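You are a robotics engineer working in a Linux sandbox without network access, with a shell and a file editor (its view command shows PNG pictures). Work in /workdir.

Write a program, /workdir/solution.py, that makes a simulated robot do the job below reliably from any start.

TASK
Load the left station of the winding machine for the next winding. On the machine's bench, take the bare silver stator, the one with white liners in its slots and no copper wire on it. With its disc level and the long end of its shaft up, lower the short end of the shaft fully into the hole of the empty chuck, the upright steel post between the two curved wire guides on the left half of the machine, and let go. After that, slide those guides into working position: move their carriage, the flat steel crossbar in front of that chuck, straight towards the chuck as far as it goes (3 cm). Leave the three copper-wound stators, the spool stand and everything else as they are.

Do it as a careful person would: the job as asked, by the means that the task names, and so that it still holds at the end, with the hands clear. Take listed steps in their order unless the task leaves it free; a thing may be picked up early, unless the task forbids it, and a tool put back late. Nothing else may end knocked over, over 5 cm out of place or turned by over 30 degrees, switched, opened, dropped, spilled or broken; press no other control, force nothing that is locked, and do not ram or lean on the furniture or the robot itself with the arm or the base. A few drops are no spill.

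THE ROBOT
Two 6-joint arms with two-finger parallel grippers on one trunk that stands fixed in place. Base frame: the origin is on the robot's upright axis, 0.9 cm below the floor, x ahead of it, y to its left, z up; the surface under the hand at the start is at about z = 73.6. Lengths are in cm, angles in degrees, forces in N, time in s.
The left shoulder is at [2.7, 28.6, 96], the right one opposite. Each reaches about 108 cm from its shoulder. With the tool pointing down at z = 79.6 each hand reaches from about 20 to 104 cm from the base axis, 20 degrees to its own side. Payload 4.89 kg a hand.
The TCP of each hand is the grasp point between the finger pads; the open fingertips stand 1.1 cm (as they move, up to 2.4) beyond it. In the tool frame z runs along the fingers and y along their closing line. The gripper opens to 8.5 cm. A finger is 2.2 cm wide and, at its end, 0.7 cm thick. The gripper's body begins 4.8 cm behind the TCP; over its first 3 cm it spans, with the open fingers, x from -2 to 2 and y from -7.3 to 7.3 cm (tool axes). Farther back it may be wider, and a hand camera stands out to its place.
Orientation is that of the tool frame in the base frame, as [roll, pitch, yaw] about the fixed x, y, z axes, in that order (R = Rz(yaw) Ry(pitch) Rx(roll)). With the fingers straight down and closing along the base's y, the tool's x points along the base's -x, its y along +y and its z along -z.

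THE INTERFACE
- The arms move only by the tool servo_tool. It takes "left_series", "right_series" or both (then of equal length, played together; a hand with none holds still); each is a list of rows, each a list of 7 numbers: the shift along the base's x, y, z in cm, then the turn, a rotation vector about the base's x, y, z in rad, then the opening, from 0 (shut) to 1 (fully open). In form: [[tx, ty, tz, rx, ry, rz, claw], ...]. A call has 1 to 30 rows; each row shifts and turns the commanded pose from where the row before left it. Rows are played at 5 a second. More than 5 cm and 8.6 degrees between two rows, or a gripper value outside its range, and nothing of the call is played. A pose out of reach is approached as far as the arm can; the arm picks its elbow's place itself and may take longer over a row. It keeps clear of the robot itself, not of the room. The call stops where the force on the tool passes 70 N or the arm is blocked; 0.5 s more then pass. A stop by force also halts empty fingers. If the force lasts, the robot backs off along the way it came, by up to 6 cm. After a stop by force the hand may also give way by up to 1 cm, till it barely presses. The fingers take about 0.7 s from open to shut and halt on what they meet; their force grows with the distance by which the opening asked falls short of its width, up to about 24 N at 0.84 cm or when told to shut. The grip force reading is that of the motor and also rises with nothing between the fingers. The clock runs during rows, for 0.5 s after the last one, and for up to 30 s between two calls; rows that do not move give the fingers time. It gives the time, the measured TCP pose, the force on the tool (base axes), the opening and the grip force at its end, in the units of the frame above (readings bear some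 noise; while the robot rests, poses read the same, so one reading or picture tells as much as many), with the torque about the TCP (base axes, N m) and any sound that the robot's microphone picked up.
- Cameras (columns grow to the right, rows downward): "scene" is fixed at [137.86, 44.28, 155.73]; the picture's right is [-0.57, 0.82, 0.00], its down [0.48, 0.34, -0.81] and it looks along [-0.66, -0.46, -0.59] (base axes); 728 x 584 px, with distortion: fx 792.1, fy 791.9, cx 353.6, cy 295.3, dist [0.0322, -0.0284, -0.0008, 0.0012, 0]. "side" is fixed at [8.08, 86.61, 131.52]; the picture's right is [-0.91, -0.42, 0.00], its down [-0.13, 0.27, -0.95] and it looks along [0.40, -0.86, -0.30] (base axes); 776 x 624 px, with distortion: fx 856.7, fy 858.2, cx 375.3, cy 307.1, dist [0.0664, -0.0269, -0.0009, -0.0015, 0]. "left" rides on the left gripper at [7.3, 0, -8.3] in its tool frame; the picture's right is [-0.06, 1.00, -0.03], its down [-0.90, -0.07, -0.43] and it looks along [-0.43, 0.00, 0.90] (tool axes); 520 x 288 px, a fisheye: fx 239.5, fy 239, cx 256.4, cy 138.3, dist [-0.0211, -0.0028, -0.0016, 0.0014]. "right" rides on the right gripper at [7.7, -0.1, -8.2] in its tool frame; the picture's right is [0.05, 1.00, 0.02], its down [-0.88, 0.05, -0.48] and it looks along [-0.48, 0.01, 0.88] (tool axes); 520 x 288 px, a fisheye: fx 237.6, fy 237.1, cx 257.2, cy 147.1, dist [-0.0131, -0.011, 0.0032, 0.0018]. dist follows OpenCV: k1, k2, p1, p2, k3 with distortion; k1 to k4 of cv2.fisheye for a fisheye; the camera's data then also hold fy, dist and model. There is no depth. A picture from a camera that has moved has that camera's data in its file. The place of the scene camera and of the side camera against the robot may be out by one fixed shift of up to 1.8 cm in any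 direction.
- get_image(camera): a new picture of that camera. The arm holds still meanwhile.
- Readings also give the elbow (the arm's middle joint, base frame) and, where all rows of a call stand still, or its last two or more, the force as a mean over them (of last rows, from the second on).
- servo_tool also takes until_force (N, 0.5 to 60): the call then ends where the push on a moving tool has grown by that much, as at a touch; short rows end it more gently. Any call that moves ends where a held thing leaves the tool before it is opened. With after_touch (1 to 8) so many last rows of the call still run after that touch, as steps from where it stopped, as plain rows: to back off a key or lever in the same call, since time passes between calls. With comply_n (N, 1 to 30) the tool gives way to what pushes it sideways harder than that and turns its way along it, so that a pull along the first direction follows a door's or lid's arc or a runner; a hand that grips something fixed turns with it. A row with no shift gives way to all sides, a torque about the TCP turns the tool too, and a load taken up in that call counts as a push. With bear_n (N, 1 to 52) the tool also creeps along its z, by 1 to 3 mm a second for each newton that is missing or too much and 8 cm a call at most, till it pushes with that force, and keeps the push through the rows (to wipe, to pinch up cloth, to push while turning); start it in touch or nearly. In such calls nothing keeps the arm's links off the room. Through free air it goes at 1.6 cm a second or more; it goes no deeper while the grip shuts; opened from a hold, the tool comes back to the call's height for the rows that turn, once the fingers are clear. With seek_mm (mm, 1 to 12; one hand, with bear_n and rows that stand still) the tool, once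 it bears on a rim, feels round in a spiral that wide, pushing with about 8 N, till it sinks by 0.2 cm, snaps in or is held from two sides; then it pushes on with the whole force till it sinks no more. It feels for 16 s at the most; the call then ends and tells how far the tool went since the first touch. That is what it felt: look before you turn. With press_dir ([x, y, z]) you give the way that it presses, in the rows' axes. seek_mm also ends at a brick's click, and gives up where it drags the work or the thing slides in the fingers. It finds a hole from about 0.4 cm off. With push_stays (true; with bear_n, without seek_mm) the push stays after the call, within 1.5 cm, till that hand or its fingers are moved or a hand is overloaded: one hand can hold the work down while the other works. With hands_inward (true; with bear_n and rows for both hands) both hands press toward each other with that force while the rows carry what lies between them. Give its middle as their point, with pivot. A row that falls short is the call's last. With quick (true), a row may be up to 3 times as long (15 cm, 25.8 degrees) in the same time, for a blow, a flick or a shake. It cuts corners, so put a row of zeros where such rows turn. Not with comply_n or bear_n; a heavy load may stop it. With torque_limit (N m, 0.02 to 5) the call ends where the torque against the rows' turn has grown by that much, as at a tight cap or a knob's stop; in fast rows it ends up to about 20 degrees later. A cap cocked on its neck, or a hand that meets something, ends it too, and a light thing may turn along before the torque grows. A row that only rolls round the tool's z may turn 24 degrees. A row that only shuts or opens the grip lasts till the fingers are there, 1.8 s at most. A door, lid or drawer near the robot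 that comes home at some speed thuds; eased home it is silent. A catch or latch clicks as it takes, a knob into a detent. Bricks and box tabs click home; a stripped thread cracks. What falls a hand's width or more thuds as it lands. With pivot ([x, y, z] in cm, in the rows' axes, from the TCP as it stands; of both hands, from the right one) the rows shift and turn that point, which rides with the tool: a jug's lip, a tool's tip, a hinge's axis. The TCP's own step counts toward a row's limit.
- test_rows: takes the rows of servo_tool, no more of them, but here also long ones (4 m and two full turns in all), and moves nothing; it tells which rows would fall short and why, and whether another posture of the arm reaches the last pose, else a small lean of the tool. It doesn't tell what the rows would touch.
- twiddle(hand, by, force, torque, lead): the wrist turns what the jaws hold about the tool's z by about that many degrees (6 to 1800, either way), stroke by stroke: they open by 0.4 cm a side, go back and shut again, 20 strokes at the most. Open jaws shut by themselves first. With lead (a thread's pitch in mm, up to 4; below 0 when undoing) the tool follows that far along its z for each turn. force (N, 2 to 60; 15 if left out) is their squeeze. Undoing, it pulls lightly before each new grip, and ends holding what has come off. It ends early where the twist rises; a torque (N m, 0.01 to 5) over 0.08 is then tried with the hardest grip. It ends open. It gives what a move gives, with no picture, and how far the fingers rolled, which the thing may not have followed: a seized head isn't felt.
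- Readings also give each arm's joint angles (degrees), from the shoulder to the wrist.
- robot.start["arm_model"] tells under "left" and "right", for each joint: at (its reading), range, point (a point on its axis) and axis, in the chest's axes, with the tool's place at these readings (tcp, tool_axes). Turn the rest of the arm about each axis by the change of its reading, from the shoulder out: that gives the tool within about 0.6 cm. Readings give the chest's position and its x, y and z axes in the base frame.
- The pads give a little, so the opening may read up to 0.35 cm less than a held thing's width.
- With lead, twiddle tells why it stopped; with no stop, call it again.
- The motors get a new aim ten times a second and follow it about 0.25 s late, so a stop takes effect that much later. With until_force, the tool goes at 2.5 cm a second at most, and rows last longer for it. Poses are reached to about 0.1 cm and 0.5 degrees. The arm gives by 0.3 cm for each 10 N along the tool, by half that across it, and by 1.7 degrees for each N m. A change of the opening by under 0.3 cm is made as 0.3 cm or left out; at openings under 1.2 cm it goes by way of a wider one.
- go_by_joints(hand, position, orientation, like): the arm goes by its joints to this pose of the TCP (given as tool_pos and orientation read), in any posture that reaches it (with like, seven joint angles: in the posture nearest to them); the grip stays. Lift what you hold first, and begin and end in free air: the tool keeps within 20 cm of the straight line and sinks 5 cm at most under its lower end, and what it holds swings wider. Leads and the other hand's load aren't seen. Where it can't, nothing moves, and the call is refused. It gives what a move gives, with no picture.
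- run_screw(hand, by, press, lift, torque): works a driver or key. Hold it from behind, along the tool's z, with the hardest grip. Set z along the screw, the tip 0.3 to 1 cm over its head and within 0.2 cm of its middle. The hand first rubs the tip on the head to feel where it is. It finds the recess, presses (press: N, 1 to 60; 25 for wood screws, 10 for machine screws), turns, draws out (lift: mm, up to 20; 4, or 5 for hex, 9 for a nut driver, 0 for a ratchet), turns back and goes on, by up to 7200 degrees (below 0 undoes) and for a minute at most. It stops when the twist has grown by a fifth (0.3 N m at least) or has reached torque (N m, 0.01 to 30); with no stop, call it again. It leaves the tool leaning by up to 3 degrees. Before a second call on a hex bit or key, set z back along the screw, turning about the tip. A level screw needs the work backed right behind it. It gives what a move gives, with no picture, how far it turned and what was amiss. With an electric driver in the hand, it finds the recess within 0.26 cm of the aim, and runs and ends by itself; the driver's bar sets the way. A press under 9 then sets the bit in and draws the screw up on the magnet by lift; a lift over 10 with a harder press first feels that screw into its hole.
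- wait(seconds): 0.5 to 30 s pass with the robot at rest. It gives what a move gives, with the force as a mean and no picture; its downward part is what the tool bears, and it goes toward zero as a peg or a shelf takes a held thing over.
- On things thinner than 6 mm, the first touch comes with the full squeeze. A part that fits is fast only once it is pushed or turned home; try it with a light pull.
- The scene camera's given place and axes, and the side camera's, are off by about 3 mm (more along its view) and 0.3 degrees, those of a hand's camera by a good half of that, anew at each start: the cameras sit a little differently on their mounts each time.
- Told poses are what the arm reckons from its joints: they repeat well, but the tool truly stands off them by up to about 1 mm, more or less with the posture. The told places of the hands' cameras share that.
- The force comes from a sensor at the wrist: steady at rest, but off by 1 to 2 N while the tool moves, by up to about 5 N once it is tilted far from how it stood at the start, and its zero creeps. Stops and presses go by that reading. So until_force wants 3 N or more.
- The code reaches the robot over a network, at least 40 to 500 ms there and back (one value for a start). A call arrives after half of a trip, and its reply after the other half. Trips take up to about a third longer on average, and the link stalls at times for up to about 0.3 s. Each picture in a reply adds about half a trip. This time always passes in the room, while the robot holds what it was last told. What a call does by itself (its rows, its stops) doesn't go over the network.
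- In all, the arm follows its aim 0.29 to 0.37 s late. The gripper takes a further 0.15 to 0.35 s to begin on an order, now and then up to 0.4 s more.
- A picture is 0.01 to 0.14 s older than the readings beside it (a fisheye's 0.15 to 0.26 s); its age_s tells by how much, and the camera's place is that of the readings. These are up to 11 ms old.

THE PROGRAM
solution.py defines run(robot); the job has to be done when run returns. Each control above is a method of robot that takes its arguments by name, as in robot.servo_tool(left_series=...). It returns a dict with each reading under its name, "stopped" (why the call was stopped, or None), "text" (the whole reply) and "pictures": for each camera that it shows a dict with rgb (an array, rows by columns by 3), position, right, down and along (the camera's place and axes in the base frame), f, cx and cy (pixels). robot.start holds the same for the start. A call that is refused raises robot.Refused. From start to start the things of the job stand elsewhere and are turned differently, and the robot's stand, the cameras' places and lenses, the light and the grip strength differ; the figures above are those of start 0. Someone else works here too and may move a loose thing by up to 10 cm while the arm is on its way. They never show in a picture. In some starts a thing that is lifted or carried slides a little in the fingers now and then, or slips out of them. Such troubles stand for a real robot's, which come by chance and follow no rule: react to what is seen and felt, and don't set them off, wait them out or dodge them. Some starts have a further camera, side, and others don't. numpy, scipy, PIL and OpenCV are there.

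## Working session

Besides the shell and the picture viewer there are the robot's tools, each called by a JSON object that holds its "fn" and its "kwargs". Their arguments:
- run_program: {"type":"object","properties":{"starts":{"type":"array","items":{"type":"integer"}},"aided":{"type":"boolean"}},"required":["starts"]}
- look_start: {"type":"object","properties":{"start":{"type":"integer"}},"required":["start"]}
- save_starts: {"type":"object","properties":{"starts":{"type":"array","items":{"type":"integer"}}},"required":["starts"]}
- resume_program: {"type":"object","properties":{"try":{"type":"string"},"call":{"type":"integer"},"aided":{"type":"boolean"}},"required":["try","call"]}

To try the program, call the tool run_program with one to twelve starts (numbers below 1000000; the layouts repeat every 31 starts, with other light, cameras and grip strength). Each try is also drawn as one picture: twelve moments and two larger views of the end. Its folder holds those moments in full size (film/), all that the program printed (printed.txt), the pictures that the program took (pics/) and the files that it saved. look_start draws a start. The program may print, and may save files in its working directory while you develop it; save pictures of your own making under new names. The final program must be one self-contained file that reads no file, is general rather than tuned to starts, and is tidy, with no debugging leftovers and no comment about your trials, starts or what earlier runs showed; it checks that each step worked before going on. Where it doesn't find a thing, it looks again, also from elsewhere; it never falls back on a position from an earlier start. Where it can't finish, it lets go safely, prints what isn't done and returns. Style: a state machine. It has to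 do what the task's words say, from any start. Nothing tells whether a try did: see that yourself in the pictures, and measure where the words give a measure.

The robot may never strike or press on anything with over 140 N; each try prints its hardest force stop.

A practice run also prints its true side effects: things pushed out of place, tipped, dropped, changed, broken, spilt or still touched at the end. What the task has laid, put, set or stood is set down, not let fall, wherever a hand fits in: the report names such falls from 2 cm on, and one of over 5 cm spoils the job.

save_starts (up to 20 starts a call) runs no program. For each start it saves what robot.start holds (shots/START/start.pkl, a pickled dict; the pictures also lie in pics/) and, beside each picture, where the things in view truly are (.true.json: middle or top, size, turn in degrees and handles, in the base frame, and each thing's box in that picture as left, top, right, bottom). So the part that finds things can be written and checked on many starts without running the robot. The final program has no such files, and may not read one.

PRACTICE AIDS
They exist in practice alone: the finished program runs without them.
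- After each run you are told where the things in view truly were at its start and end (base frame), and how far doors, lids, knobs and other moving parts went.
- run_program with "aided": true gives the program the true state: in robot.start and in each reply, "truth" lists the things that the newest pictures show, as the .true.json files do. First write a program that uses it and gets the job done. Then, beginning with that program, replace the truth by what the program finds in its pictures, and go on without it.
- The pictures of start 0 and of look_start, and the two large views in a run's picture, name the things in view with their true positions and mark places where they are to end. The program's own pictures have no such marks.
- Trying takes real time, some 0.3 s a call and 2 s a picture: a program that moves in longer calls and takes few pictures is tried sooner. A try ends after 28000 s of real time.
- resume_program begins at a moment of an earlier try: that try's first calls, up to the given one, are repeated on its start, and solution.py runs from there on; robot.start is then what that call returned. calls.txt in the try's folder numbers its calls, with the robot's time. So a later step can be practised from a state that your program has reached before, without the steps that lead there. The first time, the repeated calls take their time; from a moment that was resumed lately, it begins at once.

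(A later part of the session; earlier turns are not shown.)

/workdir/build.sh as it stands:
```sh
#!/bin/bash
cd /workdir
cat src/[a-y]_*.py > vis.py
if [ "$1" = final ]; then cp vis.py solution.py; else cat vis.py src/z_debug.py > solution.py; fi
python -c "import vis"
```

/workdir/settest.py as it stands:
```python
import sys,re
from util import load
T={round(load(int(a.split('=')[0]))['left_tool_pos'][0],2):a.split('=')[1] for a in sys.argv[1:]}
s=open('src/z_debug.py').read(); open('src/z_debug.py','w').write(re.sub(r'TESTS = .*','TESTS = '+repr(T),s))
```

{"fn": "run_program", "kwargs": {"starts": [65,33,39,47,32,37,41,42]}}

```text
start 65: the program ran to its end; ended at 211 s after 97 calls; force stops 0; side effects: none; picture: runs/016_start65/film.png
truly, at the start (base frame, cm): bare lined stator middle [53.3, -8.0, 87.9], turned 161.0 degrees; left chuck bore top [95.9, -13.3, 86.1], turned -95.0 degrees; left wire guide carriage middle [92.0, -13.0, 87.5], slid to 0.0 (shut 0.0, open 3.2); left pause button middle [65.9, 7.3, 82.2], slid to -0.0 (shut 0.0, open 0.4); left emergency stop head middle [68.5, 4.1, 83.6], turned to -0.0 degrees (shut 0.0, open 45.0); small green screwdriver middle [60.7, -39.1, 87.6], turned -78.0 degrees; wound stator middle [72.1, -17.0, 96.2], turned 126.0 degrees; left emergency stop middle [68.5, 4.1, 83.2], slid to -0.0 (shut 0.0, open 0.5); left start button middle [65.4, 1.1, 82.2], slid to -0.0 (shut 0.0, open 0.4); cutting pliers handle middle [71.3, 0.9, 81.6], turned to -0.0 degrees (shut 0.0, open -28.0); cutting pliers middle [72.8, -0.9, 81.7], turned 40.0 degrees; long hex key middle [62.2, -47.3, 81.3], turned -145.0 degrees; grey spool stand middle [72.0, -19.9, 86.4], turned -95.0 degrees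; right start button middle [60.4, -49.7, 82.2], slid to -0.0 (shut 0.0, open 0.4); orange wedge dish middle [70.4, -36.9, 81.7], turned -95.0 degrees; right emergency stop head middle [62.9, -52.9, 83.6], turned to -0.0 degrees (shut 0.0, open 45.0)
truly, at the end (base frame, cm): bare lined stator middle [95.9, -13.3, 92.9], turned 173.0 degrees; left chuck bore top [95.9, -13.3, 86.1], turned -95.0 degrees; left wire guide carriage middle [95.2, -13.3, 87.5], slid to 3.21 (shut 0.0, open 3.2); wound stator middle [72.1, -17.0, 96.2], turned 126.0 degrees; left emergency stop head middle [68.5, 4.1, 83.6], turned to -0.0 degrees (shut 0.0, open 45.0); left emergency stop middle [68.5, 4.1, 83.2], slid to -0.0 (shut 0.0, open 0.5); cutting pliers middle [72.8, -0.9, 81.7], turned 40.0 degrees; cutting pliers handle middle [71.3, 0.9, 81.6], turned to -0.0 degrees (shut 0.0, open -28.0); left start button middle [65.4, 1.1, 82.2], slid to -0.0 (shut 0.0, open 0.4); left pause button middle [65.9, 7.3, 82.2], slid to -0.0 (shut 0.0, open 0.4); grey spool stand middle [72.0, -19.9, 86.4], turned -95.0 degrees; left chuck screw middle [93.5, -13.1, 87.3], turned to 0.0 degrees (shut 0.0, open 360.0); left chuck middle [95.9, -13.3, 86.5], turned to 0.1 degrees (shut 0.0, open 360.0); slot liner middle [89.2, -33.8, 103.0], turned -81.0 degrees; slot liner middle [91.8, -33.5, 103.0], turned -75.0 degrees; slot liner middle [94.4, -33.8, 103.0], turned -92.0 degrees
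truly, parts that move: left wire guide carriage slides from 0 (shut) to 32 (open) mm: 0 at the start, 0 to 32.1 on the way, 32.1 at the end; left pause button slides from 0 (shut) to 4 (open) mm: -0 at the start, -0 to -0 on the way, -0 at the end; left emergency stop head turns from 0 (shut) to 45 (open) degrees: -0 at the start, -0 to -0 on the way, -0 at the end; left emergency stop slides from 0 (shut) to 5 (open) mm: -0 at the start, -0 to -0 on the way, -0 at the end; left start button slides from 0 (shut) to 4 (open) mm: -0 at the start, -0 to -0 on the way, -0 at the end; cutting pliers handle turns from 0 (shut) to -28 (open) degrees: -0 at the start, -0 to -0 on the way, -0 at the end; right start button slides from 0 (shut) to 4 (open) mm: -0 at the start, -0 to -0 on the way, -0 at the end; right emergency stop head turns from 0 (shut) to 45 (open) degrees: -0 at the start, -0 to -0 on the way, -0 at the end
Done.

start 33: the program ran to its end; ended at 231 s after 111 calls; force stops 0; side effects: none; picture: runs/016_start33/film.png
truly, at the start (base frame, cm): bare lined stator middle [32.3, -10.0, 78.9], turned -56.0 degrees; left chuck bore top [81.2, 11.2, 77.2], turned -90.0 degrees; left wire guide carriage middle [77.6, 11.2, 78.6], slid to 0.0 (shut 0.0, open 2.9); slot liner middle [77.2, -22.6, 92.2], turned -102.0 degrees; slot liner middle [76.9, -17.7, 92.2], turned -91.0 degrees; slot liner middle [79.7, -22.7, 92.2], turned -75.0 degrees; slot liner middle [79.4, -17.7, 92.2], turned -71.0 degrees; slot liner middle [76.6, -11.9, 92.2], turned -94.0 degrees; slot liner clump middle [79.6, -20.7, 90.4], turned -87.0 degrees; slot liner middle [82.1, -22.6, 92.2], turned -102.0 degrees; slot liner middle [81.9, -17.7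, 92.2], turned -95.0 degrees; slot liner middle [79.1, -11.9, 92.2], turned -96.0 degrees; slot liner clump middle [79.5, -20.5, 87.1], turned -87.0 degrees; slot liner middle [76.4, -7.4, 92.2], turned -76.0 degrees; slot liner middle [84.7, -22.4, 92.2], turned -104.0 degrees; slot liner middle [81.6, -11.7, 92.2], turned -102.0 degrees
truly, at the end (base frame, cm): bare lined stator middle [81.1, 11.2, 83.4], turned 13.0 degrees; left chuck bore top [81.2, 11.2, 77.2], turned -90.0 degrees; left wire guide carriage middle [80.5, 11.1, 78.6], slid to 2.9 (shut 0.0, open 2.9); wound stator middle [60.0, 6.0, 86.4], turned 131.0 degrees; left emergency stop head middle [55.2, 24.7, 75.0], turned to -0.0 degrees (shut 0.0, open 45.0); left emergency stop middle [55.2, 24.7, 74.6], slid to -0.0 (shut 0.0, open 0.5); cutting pliers middle [60.5, 20.8, 73.2], turned 40.0 degrees; cutting pliers handle middle [59.2, 22.3, 73.2], turned to -0.0 degrees (shut 0.0, open -28.0); left start button middle [52.6, 21.8, 73.7], slid to -0.0 (shut 0.0, open 0.4); left pause button middle [52.6, 27.4, 73.7], slid to -0.0 (shut 0.0, open 0.4); grey spool stand middle [60.2, 3.4, 77.5], turned -90.0 degrees; left chuck screw middle [79.0, 11.2, 78.3], turned to 0.0 degrees (shut 0.0, open 360.0); left chuck middle [81.1, 11.2, 77.6], turned to -0.0 degrees (shut 0.0, open 360.0); slot liner middle [76.4, -7.4, 92.2], turned -76.0 degrees; slot liner middle [78.8, -6.8, 92.2], turned -70.0 degrees; slot liner middle [81.3, -6.9, 92.2], turned -87.0 degrees
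truly, parts that move: left wire guide carriage slides from 0 (shut) to 29 (open) mm: 0 at the start, 0 to 29 on the way, 29 at the end; left emergency stop head turns from 0 (shut) to 45 (open) degrees: -0 at the start, -0 to -0 on the way, -0 at the end; left emergency stop slides from 0 (shut) to 5 (open) mm: -0 at the start, -0 to -0 on the way, -0 at the end; left pause button slides from 0 (shut) to 4 (open) mm: -0 at the start, -0 to -0 on the way, -0 at the end; cutting pliers handle turns from 0 (shut) to -28 (open) degrees: -0 at the start, -0 to -0 on the way, -0 at the end; left start button slides from 0 (shut) to 4 (open) mm: -0 at the start, -0 to -0 on the way, -0 at the end; left chuck screw turns from 0 (shut) to 360 (open) degrees: 0 at the start, 0 to 0 on the way, 0 at the end; left chuck turns from 0 (shut) to 360 (open) degrees: 0 at the start, 0 to 0 on the way, -0 at the end
Done.

start 39: the program ran to its end; ended at 214 s after 113 calls; force stops 0; side effects: none; picture: runs/016_start39/film.png
truly, at the start (base frame, cm): bare lined stator middle [55.6, 1.1, 88.1], turned 42.0 degrees; left chuck bore top [98.4, -1.8, 86.2], turned -93.0 degrees; left wire guide carriage middle [94.4, -1.6, 87.7], slid to 0.0 (shut 0.0, open 3.2); rusty wound stator middle [73.6, -38.7, 87.7], turned -162.0 degrees; small green screwdriver middle [63.8, -24.6, 82.0], turned 55.0 degrees; right emergency stop head middle [66.8, -42.3, 83.8], turned to -0.0 degrees (shut 0.0, open 45.0); right start button middle [64.3, -39.1, 82.3], slid to -0.0 (shut 0.0, open 0.4); wound stator middle [74.8, -6.2, 96.3], turned 128.0 degrees; right emergency stop middle [66.8, -42.3, 83.3], slid to -0.0 (shut 0.0, open 0.5); long hex key middle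 [67.1, -36.4, 81.5], turned -165.0 degrees; slot liner middle [92.2, -33.3, 102.7], turned -94.0 degrees; slot liner middle [92.2, -27.1, 102.7], turned -97.0 degrees; slot liner middle [92.2, -38.5, 102.7], turned -105.0 degrees; left pause button middle [67.9, 17.8, 82.3], slid to -0.0 (shut 0.0, open 0.4); orange wedge dish middle [73.8, -26.1, 81.9], turned -93.0 degrees; right pause button middle [63.4, -45.3, 82.3], slid to -0.0 (shut 0.0, open 0.4)
truly, at the end (base frame, cm): bare lined stator middle [98.3, -1.9, 93.1], turned 47.0 degrees; left chuck bore top [98.4, -1.8, 86.2], turned -93.0 degrees; left wire guide carriage middle [97.6, -1.8, 87.7], slid to 3.2 (shut 0.0, open 3.2); wound stator middle [74.8, -6.2, 96.3], turned 128.0 degrees; left emergency stop head middle [70.5, 14.6, 83.8], turned to -0.0 degrees (shut 0.0, open 45.0); left emergency stop middle [70.5, 14.6, 83.3], slid to -0.0 (shut 0.0, open 0.5); cutting pliers middle [76.8, 8.8, 81.9], turned 24.0 degrees; cutting pliers handle middle [75.8, 10.9, 81.8], turned to -0.0 degrees (shut 0.0, open -28.0); left start button middle [67.6, 11.6, 82.3], slid to -0.0 (shut 0.0, open 0.4); left pause button middle [67.9, 17.8, 82.3], slid to -0.0 (shut 0.0, open 0.4); grey spool stand middle [74.8, -9.1, 86.6], turned -93.0 degrees; left chuck screw middle [96.0, -1.7, 87.4], turned to 0.0 degrees (shut 0.0, open 360.0); left chuck middle [98.3, -1.8, 86.7], turned to -0.0 degrees (shut 0.0, open 360.0); slot liner middle [92.2, -22.3, 102.7], turned -80.0 degrees; slot liner middle [94.8, -21.8, 102.7], turned -73.0 degrees; slot liner middle [97.5, -22.0, 102.7], turned -90.0 degrees
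truly, parts that move: left wire guide carriage slides from 0 (shut) to 32 (open) mm: 0 at the start, 0 to 32 on the way, 32 at the end; right emergency stop head turns from 0 (shut) to 45 (open) degrees: -0 at the start, -0 to -0 on the way, -0 at the end; right start button slides from 0 (shut) to 4 (open) mm: -0 at the start, -0 to -0 on the way, -0 at the end; right emergency stop slides from 0 (shut) to 5 (open) mm: -0 at the start, -0 to -0 on the way, -0 at the end; left pause button slides from 0 (shut) to 4 (open) mm: -0 at the start, -0 to -0 on the way, -0 at the end; right pause button slides from 0 (shut) to 4 (open) mm: -0 at the start, -0 to -0 on the way, -0 at the end; left emergency stop head turns from 0 (shut) to 45 (open) degrees: -0 at the start, -0 to -0 on the way, -0 at the end; left start button slides from 0 (shut) to 4 (open) mm: -0 at the start, -0 to -0 on the way, -0 at the end
Done.

start 47: the program ran to its end; ended at 224 s after 107 calls; force stops 0; side effects: none; picture: runs/016_start47/film.png
truly, at the start (base frame, cm): bare lined stator middle [48.6, 15.3, 75.7], turned -12.0 degrees; left chuck bore top [92.9, -3.1, 74.2], turned -94.0 degrees; left wire guide carriage middle [89.5, -2.9, 75.4], slid to 0.0 (shut 0.0, open 2.8); wound stator middle [72.4, -6.5, 82.9], turned 127.0 degrees; slot liner middle [87.0, -20.3, 88.8], turned -81.0 degrees; left pause button middle [66.8, 14.4, 70.8], slid to -0.0 (shut 0.0, open 0.4); slot liner middle [86.9, -24.7, 88.8], turned -98.0 degrees; left emergency stop head middle [69.1, 11.6, 72.1], turned to -0.0 degrees (shut 0.0, open 45.0); left emergency stop middle [69.1, 11.6, 71.7], slid to -0.0 (shut 0.0, open 0.5); slot liner middle [86.7, -30.4, 88.8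], turned -95.0 degrees; small green screwdriver middle [59.5, -20.7, 70.5], turned 53.0 degrees; left start button middle [66.5, 9.0, 70.8], slid to -0.0 (shut 0.0, open 0.4); slot liner middle [89.4, -19.9, 88.8], turned -74.0 degrees; slot liner middle [89.3, -24.9, 88.8], turned -100.0 degrees; slot liner middle [86.7, -35.1, 88.8], turned -107.0 degrees; grey spool stand middle [72.4, -9.0, 74.5], turned -94.0 degrees
truly, at the end (base frame, cm): bare lined stator middle [93.0, -3.1, 80.1], turned 15.0 degrees; left chuck bore top [92.9, -3.1, 74.2], turned -94.0 degrees; left wire guide carriage middle [92.3, -3.1, 75.4], slid to 2.78 (shut 0.0, open 2.8); wound stator middle [72.4, -6.5, 82.9], turned 127.0 degrees; left emergency stop head middle [69.1, 11.6, 72.1], turned to -0.0 degrees (shut 0.0, open 45.0); left emergency stop middle [69.1, 11.6, 71.7], slid to -0.0 (shut 0.0, open 0.5); cutting pliers handle middle [75.8, 8.4, 70.3], turned to -0.0 degrees (shut 0.0, open -28.0); cutting pliers middle [76.7, 6.8, 70.3], turned 31.0 degrees; left start button middle [66.5, 9.0, 70.8], slid to -0.0 (shut 0.0, open 0.4); left pause button middle [66.8, 14.4, 70.8], slid to -0.0 (shut 0.0, open 0.4); grey spool stand middle [72.4, -9.0, 74.5], turned -94.0 degrees; left chuck screw middle [90.9, -2.9, 75.2], turned to 0.0 degrees (shut 0.0, open 360.0); left chuck middle [92.9, -3.1, 74.5], turned to 0.0 degrees (shut 0.0, open 360.0); slot liner middle [87.0, -20.3, 88.8], turned -81.0 degrees; slot liner middle [89.4, -19.9, 88.8], turned -74.0 degrees; slot liner middle [91.8, -20.2, 88.8], turned -91.0 degrees
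truly, parts that move: left wire guide carriage slides from 0 (shut) to 28 (open) mm: 0 at the start, 0 to 27.8 on the way, 27.8 at the end; left pause button slides from 0 (shut) to 4 (open) mm: -0 at the start, -0 to -0 on the way, -0 at the end; left emergency stop head turns from 0 (shut) to 45 (open) degrees: -0 at the start, -0 to -0 on the way, -0 at the end; left emergency stop slides from 0 (shut) to 5 (open) mm: -0 at the start, -0 to -0 on the way, -0 at the end; left start button slides from 0 (shut) to 4 (open) mm: -0 at the start, -0 to -0 on the way, -0 at the end; cutting pliers handle turns from 0 (shut) to -28 (open) degrees: -0 at the start, -0 to -0 on the way, -0 at the end; left chuck screw turns from 0 (shut) to 360 (open) degrees: 0 at the start, 0 to 0 on the way, 0 at the end; left chuck turns from 0 (shut) to 360 (open) degrees: 0 at the start, 0 to 0 on the way, 0 at the end
Done.

start 32: the program ran to its end; ended at 229 s after 95 calls; force stops 0; side effects: none; picture: runs/016_start32/film.png
truly, at the start (base frame, cm): bare lined stator middle [35.0, 9.2, 77.0], turned -144.0 degrees; left chuck bore top [86.6, 3.0, 75.4], turned -91.0 degrees; left wire guide carriage middle [83.1, 3.1, 76.7], slid to 0.0 (shut 0.0, open 2.8); slot liner middle [82.1, -24.9, 89.9], turned -92.0 degrees; slot liner middle [81.9, -19.5, 89.9], turned -95.0 degrees; slot liner middle [82.2, -29.5, 89.9], turned -104.0 degrees; slot liner middle [84.4, -25.0, 89.9], turned -72.0 degrees; slot liner middle [81.8, -15.2, 89.9], turned -78.0 degrees; slot liner middle [84.2, -19.5, 89.9], turned -97.0 degrees; slot liner middle [84.6, -29.7, 89.9], turned -76.0 degrees; slot liner clump middle [84.6, -27.9, 88.2], turned -88.0 degrees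; slot liner middle [86.8, -25.0, 89.9], turned -96.0 degrees; slot liner middle [84.1, -14.7, 89.9], turned -71.0 degrees; slot liner clump middle [84.3, -17.7, 88.2], turned -88.0 degrees; slot liner middle [86.6, -19.4, 89.9], turned -103.0 degrees; slot liner middle [86.9, -29.6, 89.9], turned -103.0 degrees
truly, at the end (base frame, cm): bare lined stator middle [86.6, 3.0, 81.5], turned -75.0 degrees; left chuck bore top [86.6, 3.0, 75.4], turned -91.0 degrees; left wire guide carriage middle [85.9, 3.0, 76.7], slid to 2.82 (shut 0.0, open 2.8); wound stator middle [65.9, -1.6, 84.3], turned 130.0 degrees; left emergency stop head middle [61.6, 16.7, 73.3], turned to -0.0 degrees (shut 0.0, open 45.0); left emergency stop middle [61.6, 16.7, 72.9], slid to -0.0 (shut 0.0, open 0.5); cutting pliers middle [65.2, 10.8, 71.5], turned 23.0 degrees; cutting pliers handle middle [64.4, 12.7, 71.5], turned to -0.0 degrees (shut 0.0, open -28.0); left start button middle [59.0, 13.9, 72.0], slid to -0.0 (shut 0.0, open 0.4); grey spool stand middle [66.0, -4.1, 75.7], turned -91.0 degrees; left pause button middle [59.1, 19.4, 72.0], slid to -0.0 (shut 0.0, open 0.4); left chuck screw middle [84.5, 3.1, 76.5], turned to 0.0 degrees (shut 0.0, open 360.0); left chuck middle [86.5, 3.0, 75.8], turned to -0.0 degrees (shut 0.0, open 360.0); slot liner middle [81.8, -15.2, 89.9], turned -78.0 degrees; slot liner middle [84.1, -14.7, 89.9], turned -71.0 degrees; slot liner middle [86.4, -14.8, 89.9], turned -88.0 degrees
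truly, parts that move: left wire guide carriage slides from 0 (shut) to 28 (open) mm: 0 at the start, 0 to 28.2 on the way, 28.2 at the end; left emergency stop head turns from 0 (shut) to 45 (open) degrees: -0 at the start, -0 to -0 on the way, -0 at the end; left pause button slides from 0 (shut) to 4 (open) mm: -0 at the start, -0 to -0 on the way, -0 at the end; left emergency stop slides from 0 (shut) to 5 (open) mm: -0 at the start, -0 to -0 on the way, -0 at the end; left start button slides from 0 (shut) to 4 (open) mm: -0 at the start, -0 to -0 on the way, -0 at the end; cutting pliers handle turns from 0 (shut) to -28 (open) degrees: -0 at the start, -0 to -0 on the way, -0 at the end; left chuck screw turns from 0 (shut) to 360 (open) degrees: 0 at the start, 0 to 0 on the way, 0 at the end; left chuck turns from 0 (shut) to 360 (open) degrees: 0 at the start, 0 to 0 on the way, -0 at the end
Done.

start 37: the program ran to its end; ended at 262 s after 109 calls; force stops 0; side effects: none; picture: runs/016_start37/film.png
truly, at the start (base frame, cm): bare lined stator middle [45.2, -42.1, 77.7], turned -4.0 degrees; left chuck bore top [85.1, 3.4, 76.1], turned -88.0 degrees; left wire guide carriage middle [81.7, 3.2, 77.4], slid to 0.0 (shut 0.0, open 2.8); slot liner middle [83.0, -29.1, 90.7], turned -100.0 degrees; slot liner middle [85.2, -29.1, 90.7], turned -73.0 degrees; slot liner middle [82.5, -24.6, 90.7], turned -88.0 degrees; slot liner middle [87.5, -28.9, 90.7], turned -99.0 degrees; slot liner clump middle [85.1, -27.3, 89.0], turned -85.0 degrees; left emergency stop head middle [59.4, 15.4, 74.0], turned to -0.0 degrees (shut 0.0, open 45.0); slot liner middle [84.8, -24.6, 90.7], turned -68.0 degrees; left emergency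 stop middle [59.4, 15.4, 73.6], slid to -0.0 (shut 0.0, open 0.5); left pause button middle [56.8, 17.9, 72.7], slid to -0.0 (shut 0.0, open 0.4); left start button middle [57.1, 12.5, 72.7], slid to -0.0 (shut 0.0, open 0.4); slot liner middle [89.8, -28.6, 90.7], turned -101.0 degrees; slot liner middle [87.1, -24.5, 90.7], turned -92.0 degrees; wound stator middle [64.9, -2.5, 85.0], turned 134.0 degrees
truly, at the end (base frame, cm): bare lined stator middle [85.1, 3.4, 82.1], turned 33.0 degrees; left chuck bore top [85.1, 3.4, 76.1], turned -88.0 degrees; left wire guide carriage middle [84.5, 3.3, 77.4], slid to 2.81 (shut 0.0, open 2.8); wound stator middle [64.9, -2.5, 85.0], turned 134.0 degrees; left emergency stop head middle [59.4, 15.4, 74.0], turned to -0.0 degrees (shut 0.0, open 45.0); left emergency stop middle [59.4, 15.4, 73.6], slid to -0.0 (shut 0.0, open 0.5); left start button middle [57.1, 12.5, 72.7], slid to -0.0 (shut 0.0, open 0.4); cutting pliers middle [59.6, 8.5, 72.3], turned 44.0 degrees; cutting pliers handle middle [58.3, 10.0, 72.2], turned to -0.0 degrees (shut 0.0, open -28.0); left pause button middle [56.8, 17.9, 72.7], slid to -0.0 (shut 0.0, open 0.4); grey spool stand middle [65.1, -5.0, 76.4], turned -88.0 degrees; left chuck screw middle [83.0, 3.3, 77.2], turned to 0.0 degrees (shut 0.0, open 360.0); left chuck middle [85.1, 3.4, 76.5], turned to -0.1 degrees (shut 0.0, open 360.0); slot liner middle [81.6, -15.2, 90.7], turned -74.0 degrees; slot liner middle [83.8, -14.6, 90.7], turned -68.0 degrees; slot liner middle [86.1, -14.6, 90.7], turned -85.0 degrees
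truly, parts that move: left wire guide carriage slides from 0 (shut) to 28 (open) mm: 0 at the start, 0 to 28.1 on the way, 28.1 at the end; left emergency stop head turns from 0 (shut) to 45 (open) degrees: -0 at the start, -0 to -0 on the way, -0 at the end; left emergency stop slides from 0 (shut) to 5 (open) mm: -0 at the start, -0 to -0 on the way, -0 at the end; left pause button slides from 0 (shut) to 4 (open) mm: -0 at the start, -0 to -0 on the way, -0 at the end; left start button slides from 0 (shut) to 4 (open) mm: -0 at the start, -0 to -0 on the way, -0 at the end; cutting pliers handle turns from 0 (shut) to -28 (open) degrees: -0 at the start, -0 to -0 on the way, -0 at the end; left chuck screw turns from 0 (shut) to 360 (open) degrees: 0 at the start, 0 to 0 on the way, 0 at the end; left chuck turns from 0 (shut) to 360 (open) degrees: 0 at the start, -0.1 to 0 on the way, -0.1 at the end
Done.

start 41: the program ran to its end; ended at 196 s after 107 calls; force stops 0; side effects: none; picture: runs/016_start41/film.png
truly, at the start (base frame, cm): bare lined stator middle [39.1, -10.5, 85.7], turned -78.0 degrees; left chuck bore top [96.1, -1.7, 83.9], turned -89.0 degrees; left wire guide carriage middle [92.2, -1.8, 85.4], slid to 0.0 (shut 0.0, open 3.1); wound stator middle [73.4, -7.7, 93.8], turned 132.0 degrees; small green screwdriver middle [60.8, -26.3, 79.8], turned 57.0 degrees; left pause button middle [64.9, 15.2, 80.1], slid to -0.0 (shut 0.0, open 0.4); left emergency stop head middle [67.8, 12.4, 81.6], turned to -0.0 degrees (shut 0.0, open 45.0); left emergency stop middle [67.8, 12.4, 81.1], slid to -0.0 (shut 0.0, open 0.5); grey spool stand middle [73.6, -10.5, 84.3], turned -89.0 degrees; left start button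 middle [65.1, 9.2, 80.1], slid to -0.0 (shut 0.0, open 0.4); cutting pliers handle middle [72.4, 10.4, 79.6], turned to -0.0 degrees (shut 0.0, open -28.0); long hex key middle [67.6, -38.4, 79.3], turned -141.0 degrees; right start button middle [65.4, -40.5, 80.1], slid to -0.0 (shut 0.0, open 0.4); orange wedge dish middle [73.8, -27.1, 79.7], turned -89.0 degrees; cutting pliers middle [73.7, 8.5, 79.7], turned 37.0 degrees; right emergency stop head middle [68.1, -43.3, 81.6], turned to -0.0 degrees (shut 0.0, open 45.0)
truly, at the end (base frame, cm): bare lined stator middle [96.1, -1.6, 90.6], turned -40.0 degrees; left chuck bore top [96.1, -1.7, 83.9], turned -89.0 degrees; left wire guide carriage middle [95.3, -1.7, 85.4], slid to 3.12 (shut 0.0, open 3.1); wound stator middle [73.4, -7.7, 93.8], turned 132.0 degrees; left emergency stop head middle [67.8, 12.4, 81.6], turned to -0.0 degrees (shut 0.0, open 45.0); left emergency stop middle [67.8, 12.4, 81.1], slid to -0.0 (shut 0.0, open 0.5); cutting pliers middle [73.7, 8.5, 79.7], turned 37.0 degrees; cutting pliers handle middle [72.4, 10.4, 79.6], turned to -0.0 degrees (shut 0.0, open -28.0); left start button middle [65.1, 9.2, 80.1], slid to -0.0 (shut 0.0, open 0.4); left pause button middle [64.9, 15.2, 80.1], slid to -0.0 (shut 0.0, open 0.4); grey spool stand middle [73.6, -10.5, 84.3], turned -89.0 degrees; left chuck screw middle [93.7, -1.7, 85.1], turned to 0.0 degrees (shut 0.0, open 360.0); left chuck middle [96.0, -1.7, 84.4], turned to -0.0 degrees (shut 0.0, open 360.0); slot liner middle [91.5, -22.2, 99.9], turned -75.0 degrees; slot liner middle [94.1, -21.5, 99.9], turned -69.0 degrees; slot liner middle [96.6, -21.6, 99.9], turned -86.0 degrees
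truly, parts that move: left wire guide carriage slides from 0 (shut) to 31 (open) mm: 0 at the start, 0 to 31.2 on the way, 31.2 at the end; left pause button slides from 0 (shut) to 4 (open) mm: -0 at the start, -0 to -0 on the way, -0 at the end; left emergency stop head turns from 0 (shut) to 45 (open) degrees: -0 at the start, -0 to -0 on the way, -0 at the end; left emergency stop slides from 0 (shut) to 5 (open) mm: -0 at the start, -0 to -0 on the way, -0 at the end; left start button slides from 0 (shut) to 4 (open) mm: -0 at the start, -0 to -0 on the way, -0 at the end; cutting pliers handle turns from 0 (shut) to -28 (open) degrees: -0 at the start, -0 to -0 on the way, -0 at the end; right start button slides from 0 (shut) to 4 (open) mm: -0 at the start, -0 to -0 on the way, -0 at the end; right emergency stop head turns from 0 (shut) to 45 (open) degrees: -0 at the start, -0 to -0 on the way, -0 at the end
Done.

start 42: the program ran to its end; ended at 222 s after 107 calls; force stops 0; side effects: none; picture: runs/016_start42/film.png
truly, at the start (base frame, cm): bare lined stator middle [46.2, -8.1, 81.1], turned -101.0 degrees; left chuck bore top [92.2, 4.2, 79.4], turned -88.0 degrees; left wire guide carriage middle [88.6, 4.0, 80.7], slid to 0.0 (shut 0.0, open 2.9); wound stator middle [71.2, -1.9, 88.6], turned 134.0 degrees; left emergency stop head middle [65.5, 16.6, 77.2], turned to -0.0 degrees (shut 0.0, open 45.0); left pause button middle [62.8, 19.2, 75.8], slid to -0.0 (shut 0.0, open 0.4); left emergency stop middle [65.5, 16.6, 76.8], slid to -0.0 (shut 0.0, open 0.5); left start button middle [63.1, 13.6, 75.8], slid to -0.0 (shut 0.0, open 0.4); cutting pliers handle middle [66.5, 9.3, 75.4], turned to -0.0 degrees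 (shut 0.0, open -28.0); cutting pliers middle [66.6, 7.3, 75.4], turned 3.0 degrees; small green screwdriver middle [63.3, -17.7, 75.6], turned 101.0 degrees; grey spool stand middle [71.4, -4.6, 79.7], turned -88.0 degrees; slot liner middle [88.5, -15.1, 94.3], turned -74.0 degrees; slot liner middle [89.0, -19.5, 94.3], turned -92.0 degrees; orange wedge dish middle [72.0, -20.0, 75.4], turned -88.0 degrees; right start button middle [64.5, -32.7, 75.8], slid to -0.0 (shut 0.0, open 0.4)
truly, at the end (base frame, cm): bare lined stator middle [92.3, 4.2, 85.6], turned -73.0 degrees; left chuck bore top [92.2, 4.2, 79.4], turned -88.0 degrees; left wire guide carriage middle [91.5, 4.1, 80.7], slid to 2.92 (shut 0.0, open 2.9); wound stator middle [71.2, -1.9, 88.6], turned 134.0 degrees; left emergency stop head middle [65.5, 16.6, 77.2], turned to -0.0 degrees (shut 0.0, open 45.0); left emergency stop middle [65.5, 16.6, 76.8], slid to -0.0 (shut 0.0, open 0.5); left start button middle [63.1, 13.6, 75.8], slid to -0.0 (shut 0.0, open 0.4); cutting pliers handle middle [66.5, 9.3, 75.4], turned to -0.0 degrees (shut 0.0, open -28.0); cutting pliers middle [66.6, 7.3, 75.4], turned 3.0 degrees; left pause button middle [62.8, 19.2, 75.8], slid to -0.0 (shut 0.0, open 0.4); grey spool stand middle [71.4, -4.6, 79.7], turned -88.0 degrees; left chuck screw middle [90.0, 4.1, 80.5], turned to 0.0 degrees (shut 0.0, open 360.0); left chuck middle [92.1, 4.2, 79.8], turned to -0.0 degrees (shut 0.0, open 360.0); slot liner middle [88.5, -15.1, 94.3], turned -74.0 degrees; slot liner middle [90.9, -14.5, 94.3], turned -68.0 degrees; slot liner middle [93.2, -14.4, 94.3], turned -85.0 degrees
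truly, parts that move: left wire guide carriage slides from 0 (shut) to 29 (open) mm: 0 at the start, 0 to 29.2 on the way, 29.2 at the end; left emergency stop head turns from 0 (shut) to 45 (open) degrees: -0 at the start, -0 to -0 on the way, -0 at the end; left pause button slides from 0 (shut) to 4 (open) mm: -0 at the start, -0 to -0 on the way, -0 at the end; left emergency stop slides from 0 (shut) to 5 (open) mm: -0 at the start, -0 to -0 on the way, -0 at the end; left start button slides from 0 (shut) to 4 (open) mm: -0 at the start, -0 to -0 on the way, -0 at the end; cutting pliers handle turns from 0 (shut) to -28 (open) degrees: -0 at the start, -0 to -0 on the way, -0 at the end; right start button slides from 0 (shut) to 4 (open) mm: -0 at the start, -0 to -0 on the way, -0 at the end; left chuck screw turns from 0 (shut) to 360 (open) degrees: 0 at the start, 0 to 0 on the way, 0 at the end
Done.
```

```bash
cd /workdir && python summ.py 016; grep -n "DISC_RADIUS\|DISC_THICKNESS" src/*.py; awk 'length>100{print FILENAME": "FNR": "length}' src/[a-e]*.py; python -m pyflakes vis.py 2>&1 | head
```

```text
start32 ^ LOAD $ | tilt 35 lean 0.3 seat [ 0.03  0.01 -2.52] seeks 1 slide 0.88 push [13.5] 30.2 travel 0.02 2.92
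start33 ^ rea loc mea LOAD $ | tilt 35 lean 0.2 26.2 seat [-0.05 -0.03 -2.7 ] seeks 0 slide 0.10 push [5.7] 16.7 travel 0.05 2.97
start37 ^ rea gr su li RENEW_GRIP gr su li ca ins rel cs $ | tilt 35 lean 0.1 seat [-0.03  0.   -2.57] seeks 0 slide 3.05 push [30.8] 41.5 travel 0.06 2.95
start39 ^ rea loc mea LOAD $ | tilt 45 lean 0.3 26.2 seat [-0.05 -0.07 -2.91] seeks 0 slide 0.13 push [47.8] 64.2 travel 0.06 2.95
start41 ^ LOAD $ | tilt 35 lean 0.2 seat [-0.05  0.12 -2.78] seeks 1 slide 0.13 push [37.5] 48.1 travel -0.00 2.95
start42 ^ rea gr su li ca RENEW_GRIP gr su li ca ins rel cs $ | tilt 35 lean 0.6 seat [ 0.05  0.   -2.65] seeks 1 slide 0.84 push [4.5] 15.4 travel 0.01 2.94
start47 ^ rea loc mea LOAD $ | tilt 35 lean 0.1 26.1 seat [ 0.   -0.01 -2.5 ] seeks 0 slide 0.13 push [20.1] 36.3 travel 0.02 2.97
start65 ^ LOAD $ | tilt 55 lean 0.1 seat [-0.04  0.02 -2.95] seeks 1 slide 0.11 push [20.5] 34.3 travel 0.03 2.93
src/a_geometry.py:16:DISC_RADIUS = 6.03
src/a_geometry.py:17:DISC_THICKNESS = 1.65
src/b_vision.py: 254: 101
src/d_arm.py: 72: 101
src/d_arm.py: 77: 102
src/e_job.py: 128: 101
src/e_job.py: 196: 102
src/e_job.py: 200: 101
src/e_job.py: 380: 102
src/e_job.py: 458: 105
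python3.13: No module named pyflakes
```

```bash
cd /workdir && awk '/STATE push_carriage/{p=1} /STATE finish/{p=0} p' runs/016_start39/log.txt | grep -v pic | cut -c1-130
```

```text
STATE push_carriage
  #80 t165.3 15 [ 2.5  -0.14  0.  ] {'until_force': 4} -> [83.55, 3.33, 84.33] F [-0.2, 0.0, 0.1] w 0.0 stopped in row 5 (left han
  #81 t166.4 2 [ 0.2  -0.01  0.  ]  -> [83.55, 3.33, 84.35] F [-7.8, 0.5, 0.7] w 0.0  
  #82 t167.5 2 [ 0.2  -0.01  0.  ]  -> [83.56, 3.33, 84.36] F [-14.9, 3.2, 1.1] w 0.0  
  #83 t168.5 2 [ 0.2  -0.01  0.  ]  -> [83.57, 3.32, 84.37] F [-21.4, 3.4, 1.9] w 0.0  
  #84 t169.6 2 [ 0.2  -0.01  0.  ]  -> [83.58, 3.32, 84.37] F [-28.0, 5.8, 2.6] w 0.0  
  #85 t170.7 2 [ 0.2  -0.01  0.  ]  -> [83.59, 3.32, 84.38] F [-31.6, 7.1, 3.0] w 0.0  
  #86 t171.7 2 [ 0.2  -0.01  0.  ]  -> [83.6, 3.32, 84.38] F [-38.5, 7.4, 4.0] w 0.0  
  #87 t172.8 2 [ 0.2  -0.01  0.  ]  -> [83.61, 3.31, 84.4] F [-45.1, 10.0, 4.7] w 0.0  
  #88 t173.9 2 [ 0.2  -0.01  0.  ]  -> [83.76, 3.32, 84.4] F [-48.3, 11.6, 6.4] w 0.0  
  #89 t174.9 2 [ 0.2  -0.01  0.  ]  -> [83.94, 3.28, 84.4] F [-48.1, 11.5, 6.7] w 0.0  
  #90 t176.0 2 [ 0.2  -0.01  0.  ]  -> [84.19, 3.28, 84.41] F [-48.0, 11.9, 7.6] w 0.0  
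  #91 t177.1 2 [ 0.2  -0.01  0.  ]  -> [84.39, 3.25, 84.38] F [-47.8, 11.9, 6.2] w 0.0  
  #92 t178.2 2 [ 0.2  -0.01  0.  ]  -> [84.56, 3.25, 84.42] F [-48.0, 11.1, 6.3] w 0.0  
  #93 t179.4 2 [ 0.2  -0.01  0.  ]  -> [84.77, 3.22, 84.41] F [-48.1, 10.7, 6.3] w 0.0  
  #94 t180.5 2 [ 0.2  -0.01  0.  ]  -> [85.03, 3.23, 84.38] F [-48.6, 11.5, 6.2] w 0.0  
  #95 t181.5 2 [ 0.2  -0.01  0.  ]  -> [85.19, 3.22, 84.41] F [-48.5, 11.7, 5.6] w 0.0  
  #96 t182.6 2 [ 0.2  -0.01  0.  ]  -> [85.41, 3.19, 84.39] F [-48.3, 11.6, 7.0] w 0.0  
  #97 t183.7 2 [ 0.2  -0.01  0.  ]  -> [85.58, 3.18, 84.41] F [-47.7, 12.0, 4.8] w 0.0  
  #98 t184.7 2 [ 0.2  -0.01  0.  ]  -> [85.79, 3.17, 84.39] F [-48.2, 13.3, 4.5] w 0.0  
  #99 t185.8 2 [ 0.2  -0.01  0.  ]  -> [86.0, 3.15, 84.41] F [-48.4, 11.5, 4.7] w 0.0  
  #100 t186.9 2 [ 0.2  -0.01  0.  ]  -> [86.18, 3.14, 84.4] F [-48.6, 11.8, 6.4] w 0.0  
  #101 t187.9 2 [ 0.2  -0.01  0.  ]  -> [86.4, 3.16, 84.39] F [-48.7, 13.3, 6.2] w 0.0  
  #102 t189.0 2 [ 0.2  -0.01  0.  ]  -> [86.62, 3.11, 84.4] F [-48.3, 12.8, 6.8] w 0.0  
  #103 t190.1 2 [ 0.2  -0.01  0.  ]  -> [86.78, 3.11, 84.39] F [-48.9, 13.1, 5.5] w 0.0  
  #104 t191.1 2 [ 0.2  -0.01  0.  ]  -> [86.78, 3.11, 84.39] F [-57.1, 15.5, 7.9] w 0.0  
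  #105 t192.2 2 [ 0.2  -0.01  0.  ]  -> [86.79, 3.11, 84.4] F [-64.2, 16.2, 8.7] w 0.0  
  #106 t194.5 8 [-4.99  0.29  0.  ]  -> [83.56, 3.13, 84.34] F [0.0, -0.6, -0.4] w 0.0  
  #107 t195.9 4 [-0.51  0.28  1.14]  -> [83.02, 3.42, 85.49] F [-0.5, 0.2, -0.5] w 0.0  
  #108 t200.0 17 [ 0.03 -0.01 17.89]  -> [83.0, 3.44, 103.37] F [0.6, 0.5, -0.6] w 0.0  
  #109 t205.9 26 [-6.42  6.94 11.45]  -> [76.59, 10.36, 114.79] F [-0.1, 0.5, -0.6] w 0.0  
  #110 t208.3 3 [0. 0. 0.]  -> [76.59, 10.36, 114.79] F [-0.1, 0.5, -0.3] w 8.53  
  #111 t210.8 9 [ 8.61 -6.08 -5.56]  -> [85.19, 4.28, 109.26] F [-0.6, 0.1, 0.0] w 8.53  
= travel 2.95 None
```

View /workdir/runs/016_start39/film.png

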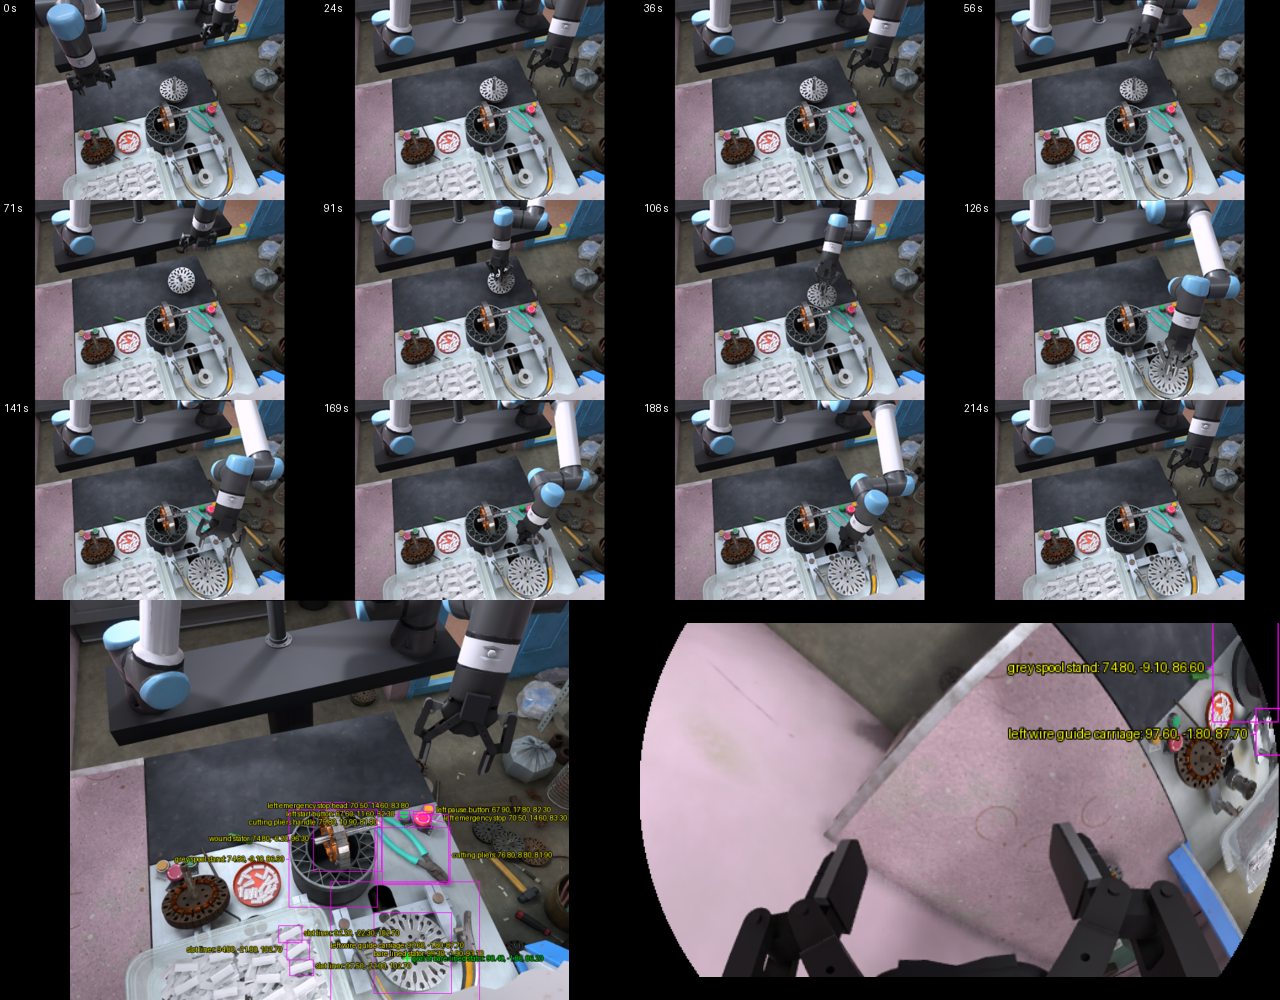

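```bash
cd /workdir && python settest.py 10=drop4 11=drop5 18=drop6 6=right 13=drop5 && ./build.sh && grep -n "^TESTS" solution.py
```

```text
1075:TESTS = {62.04: 'drop4', 61.09: 'drop5', 52.58: 'drop6', 64.23: 'right', 54.2: 'drop5'}
```

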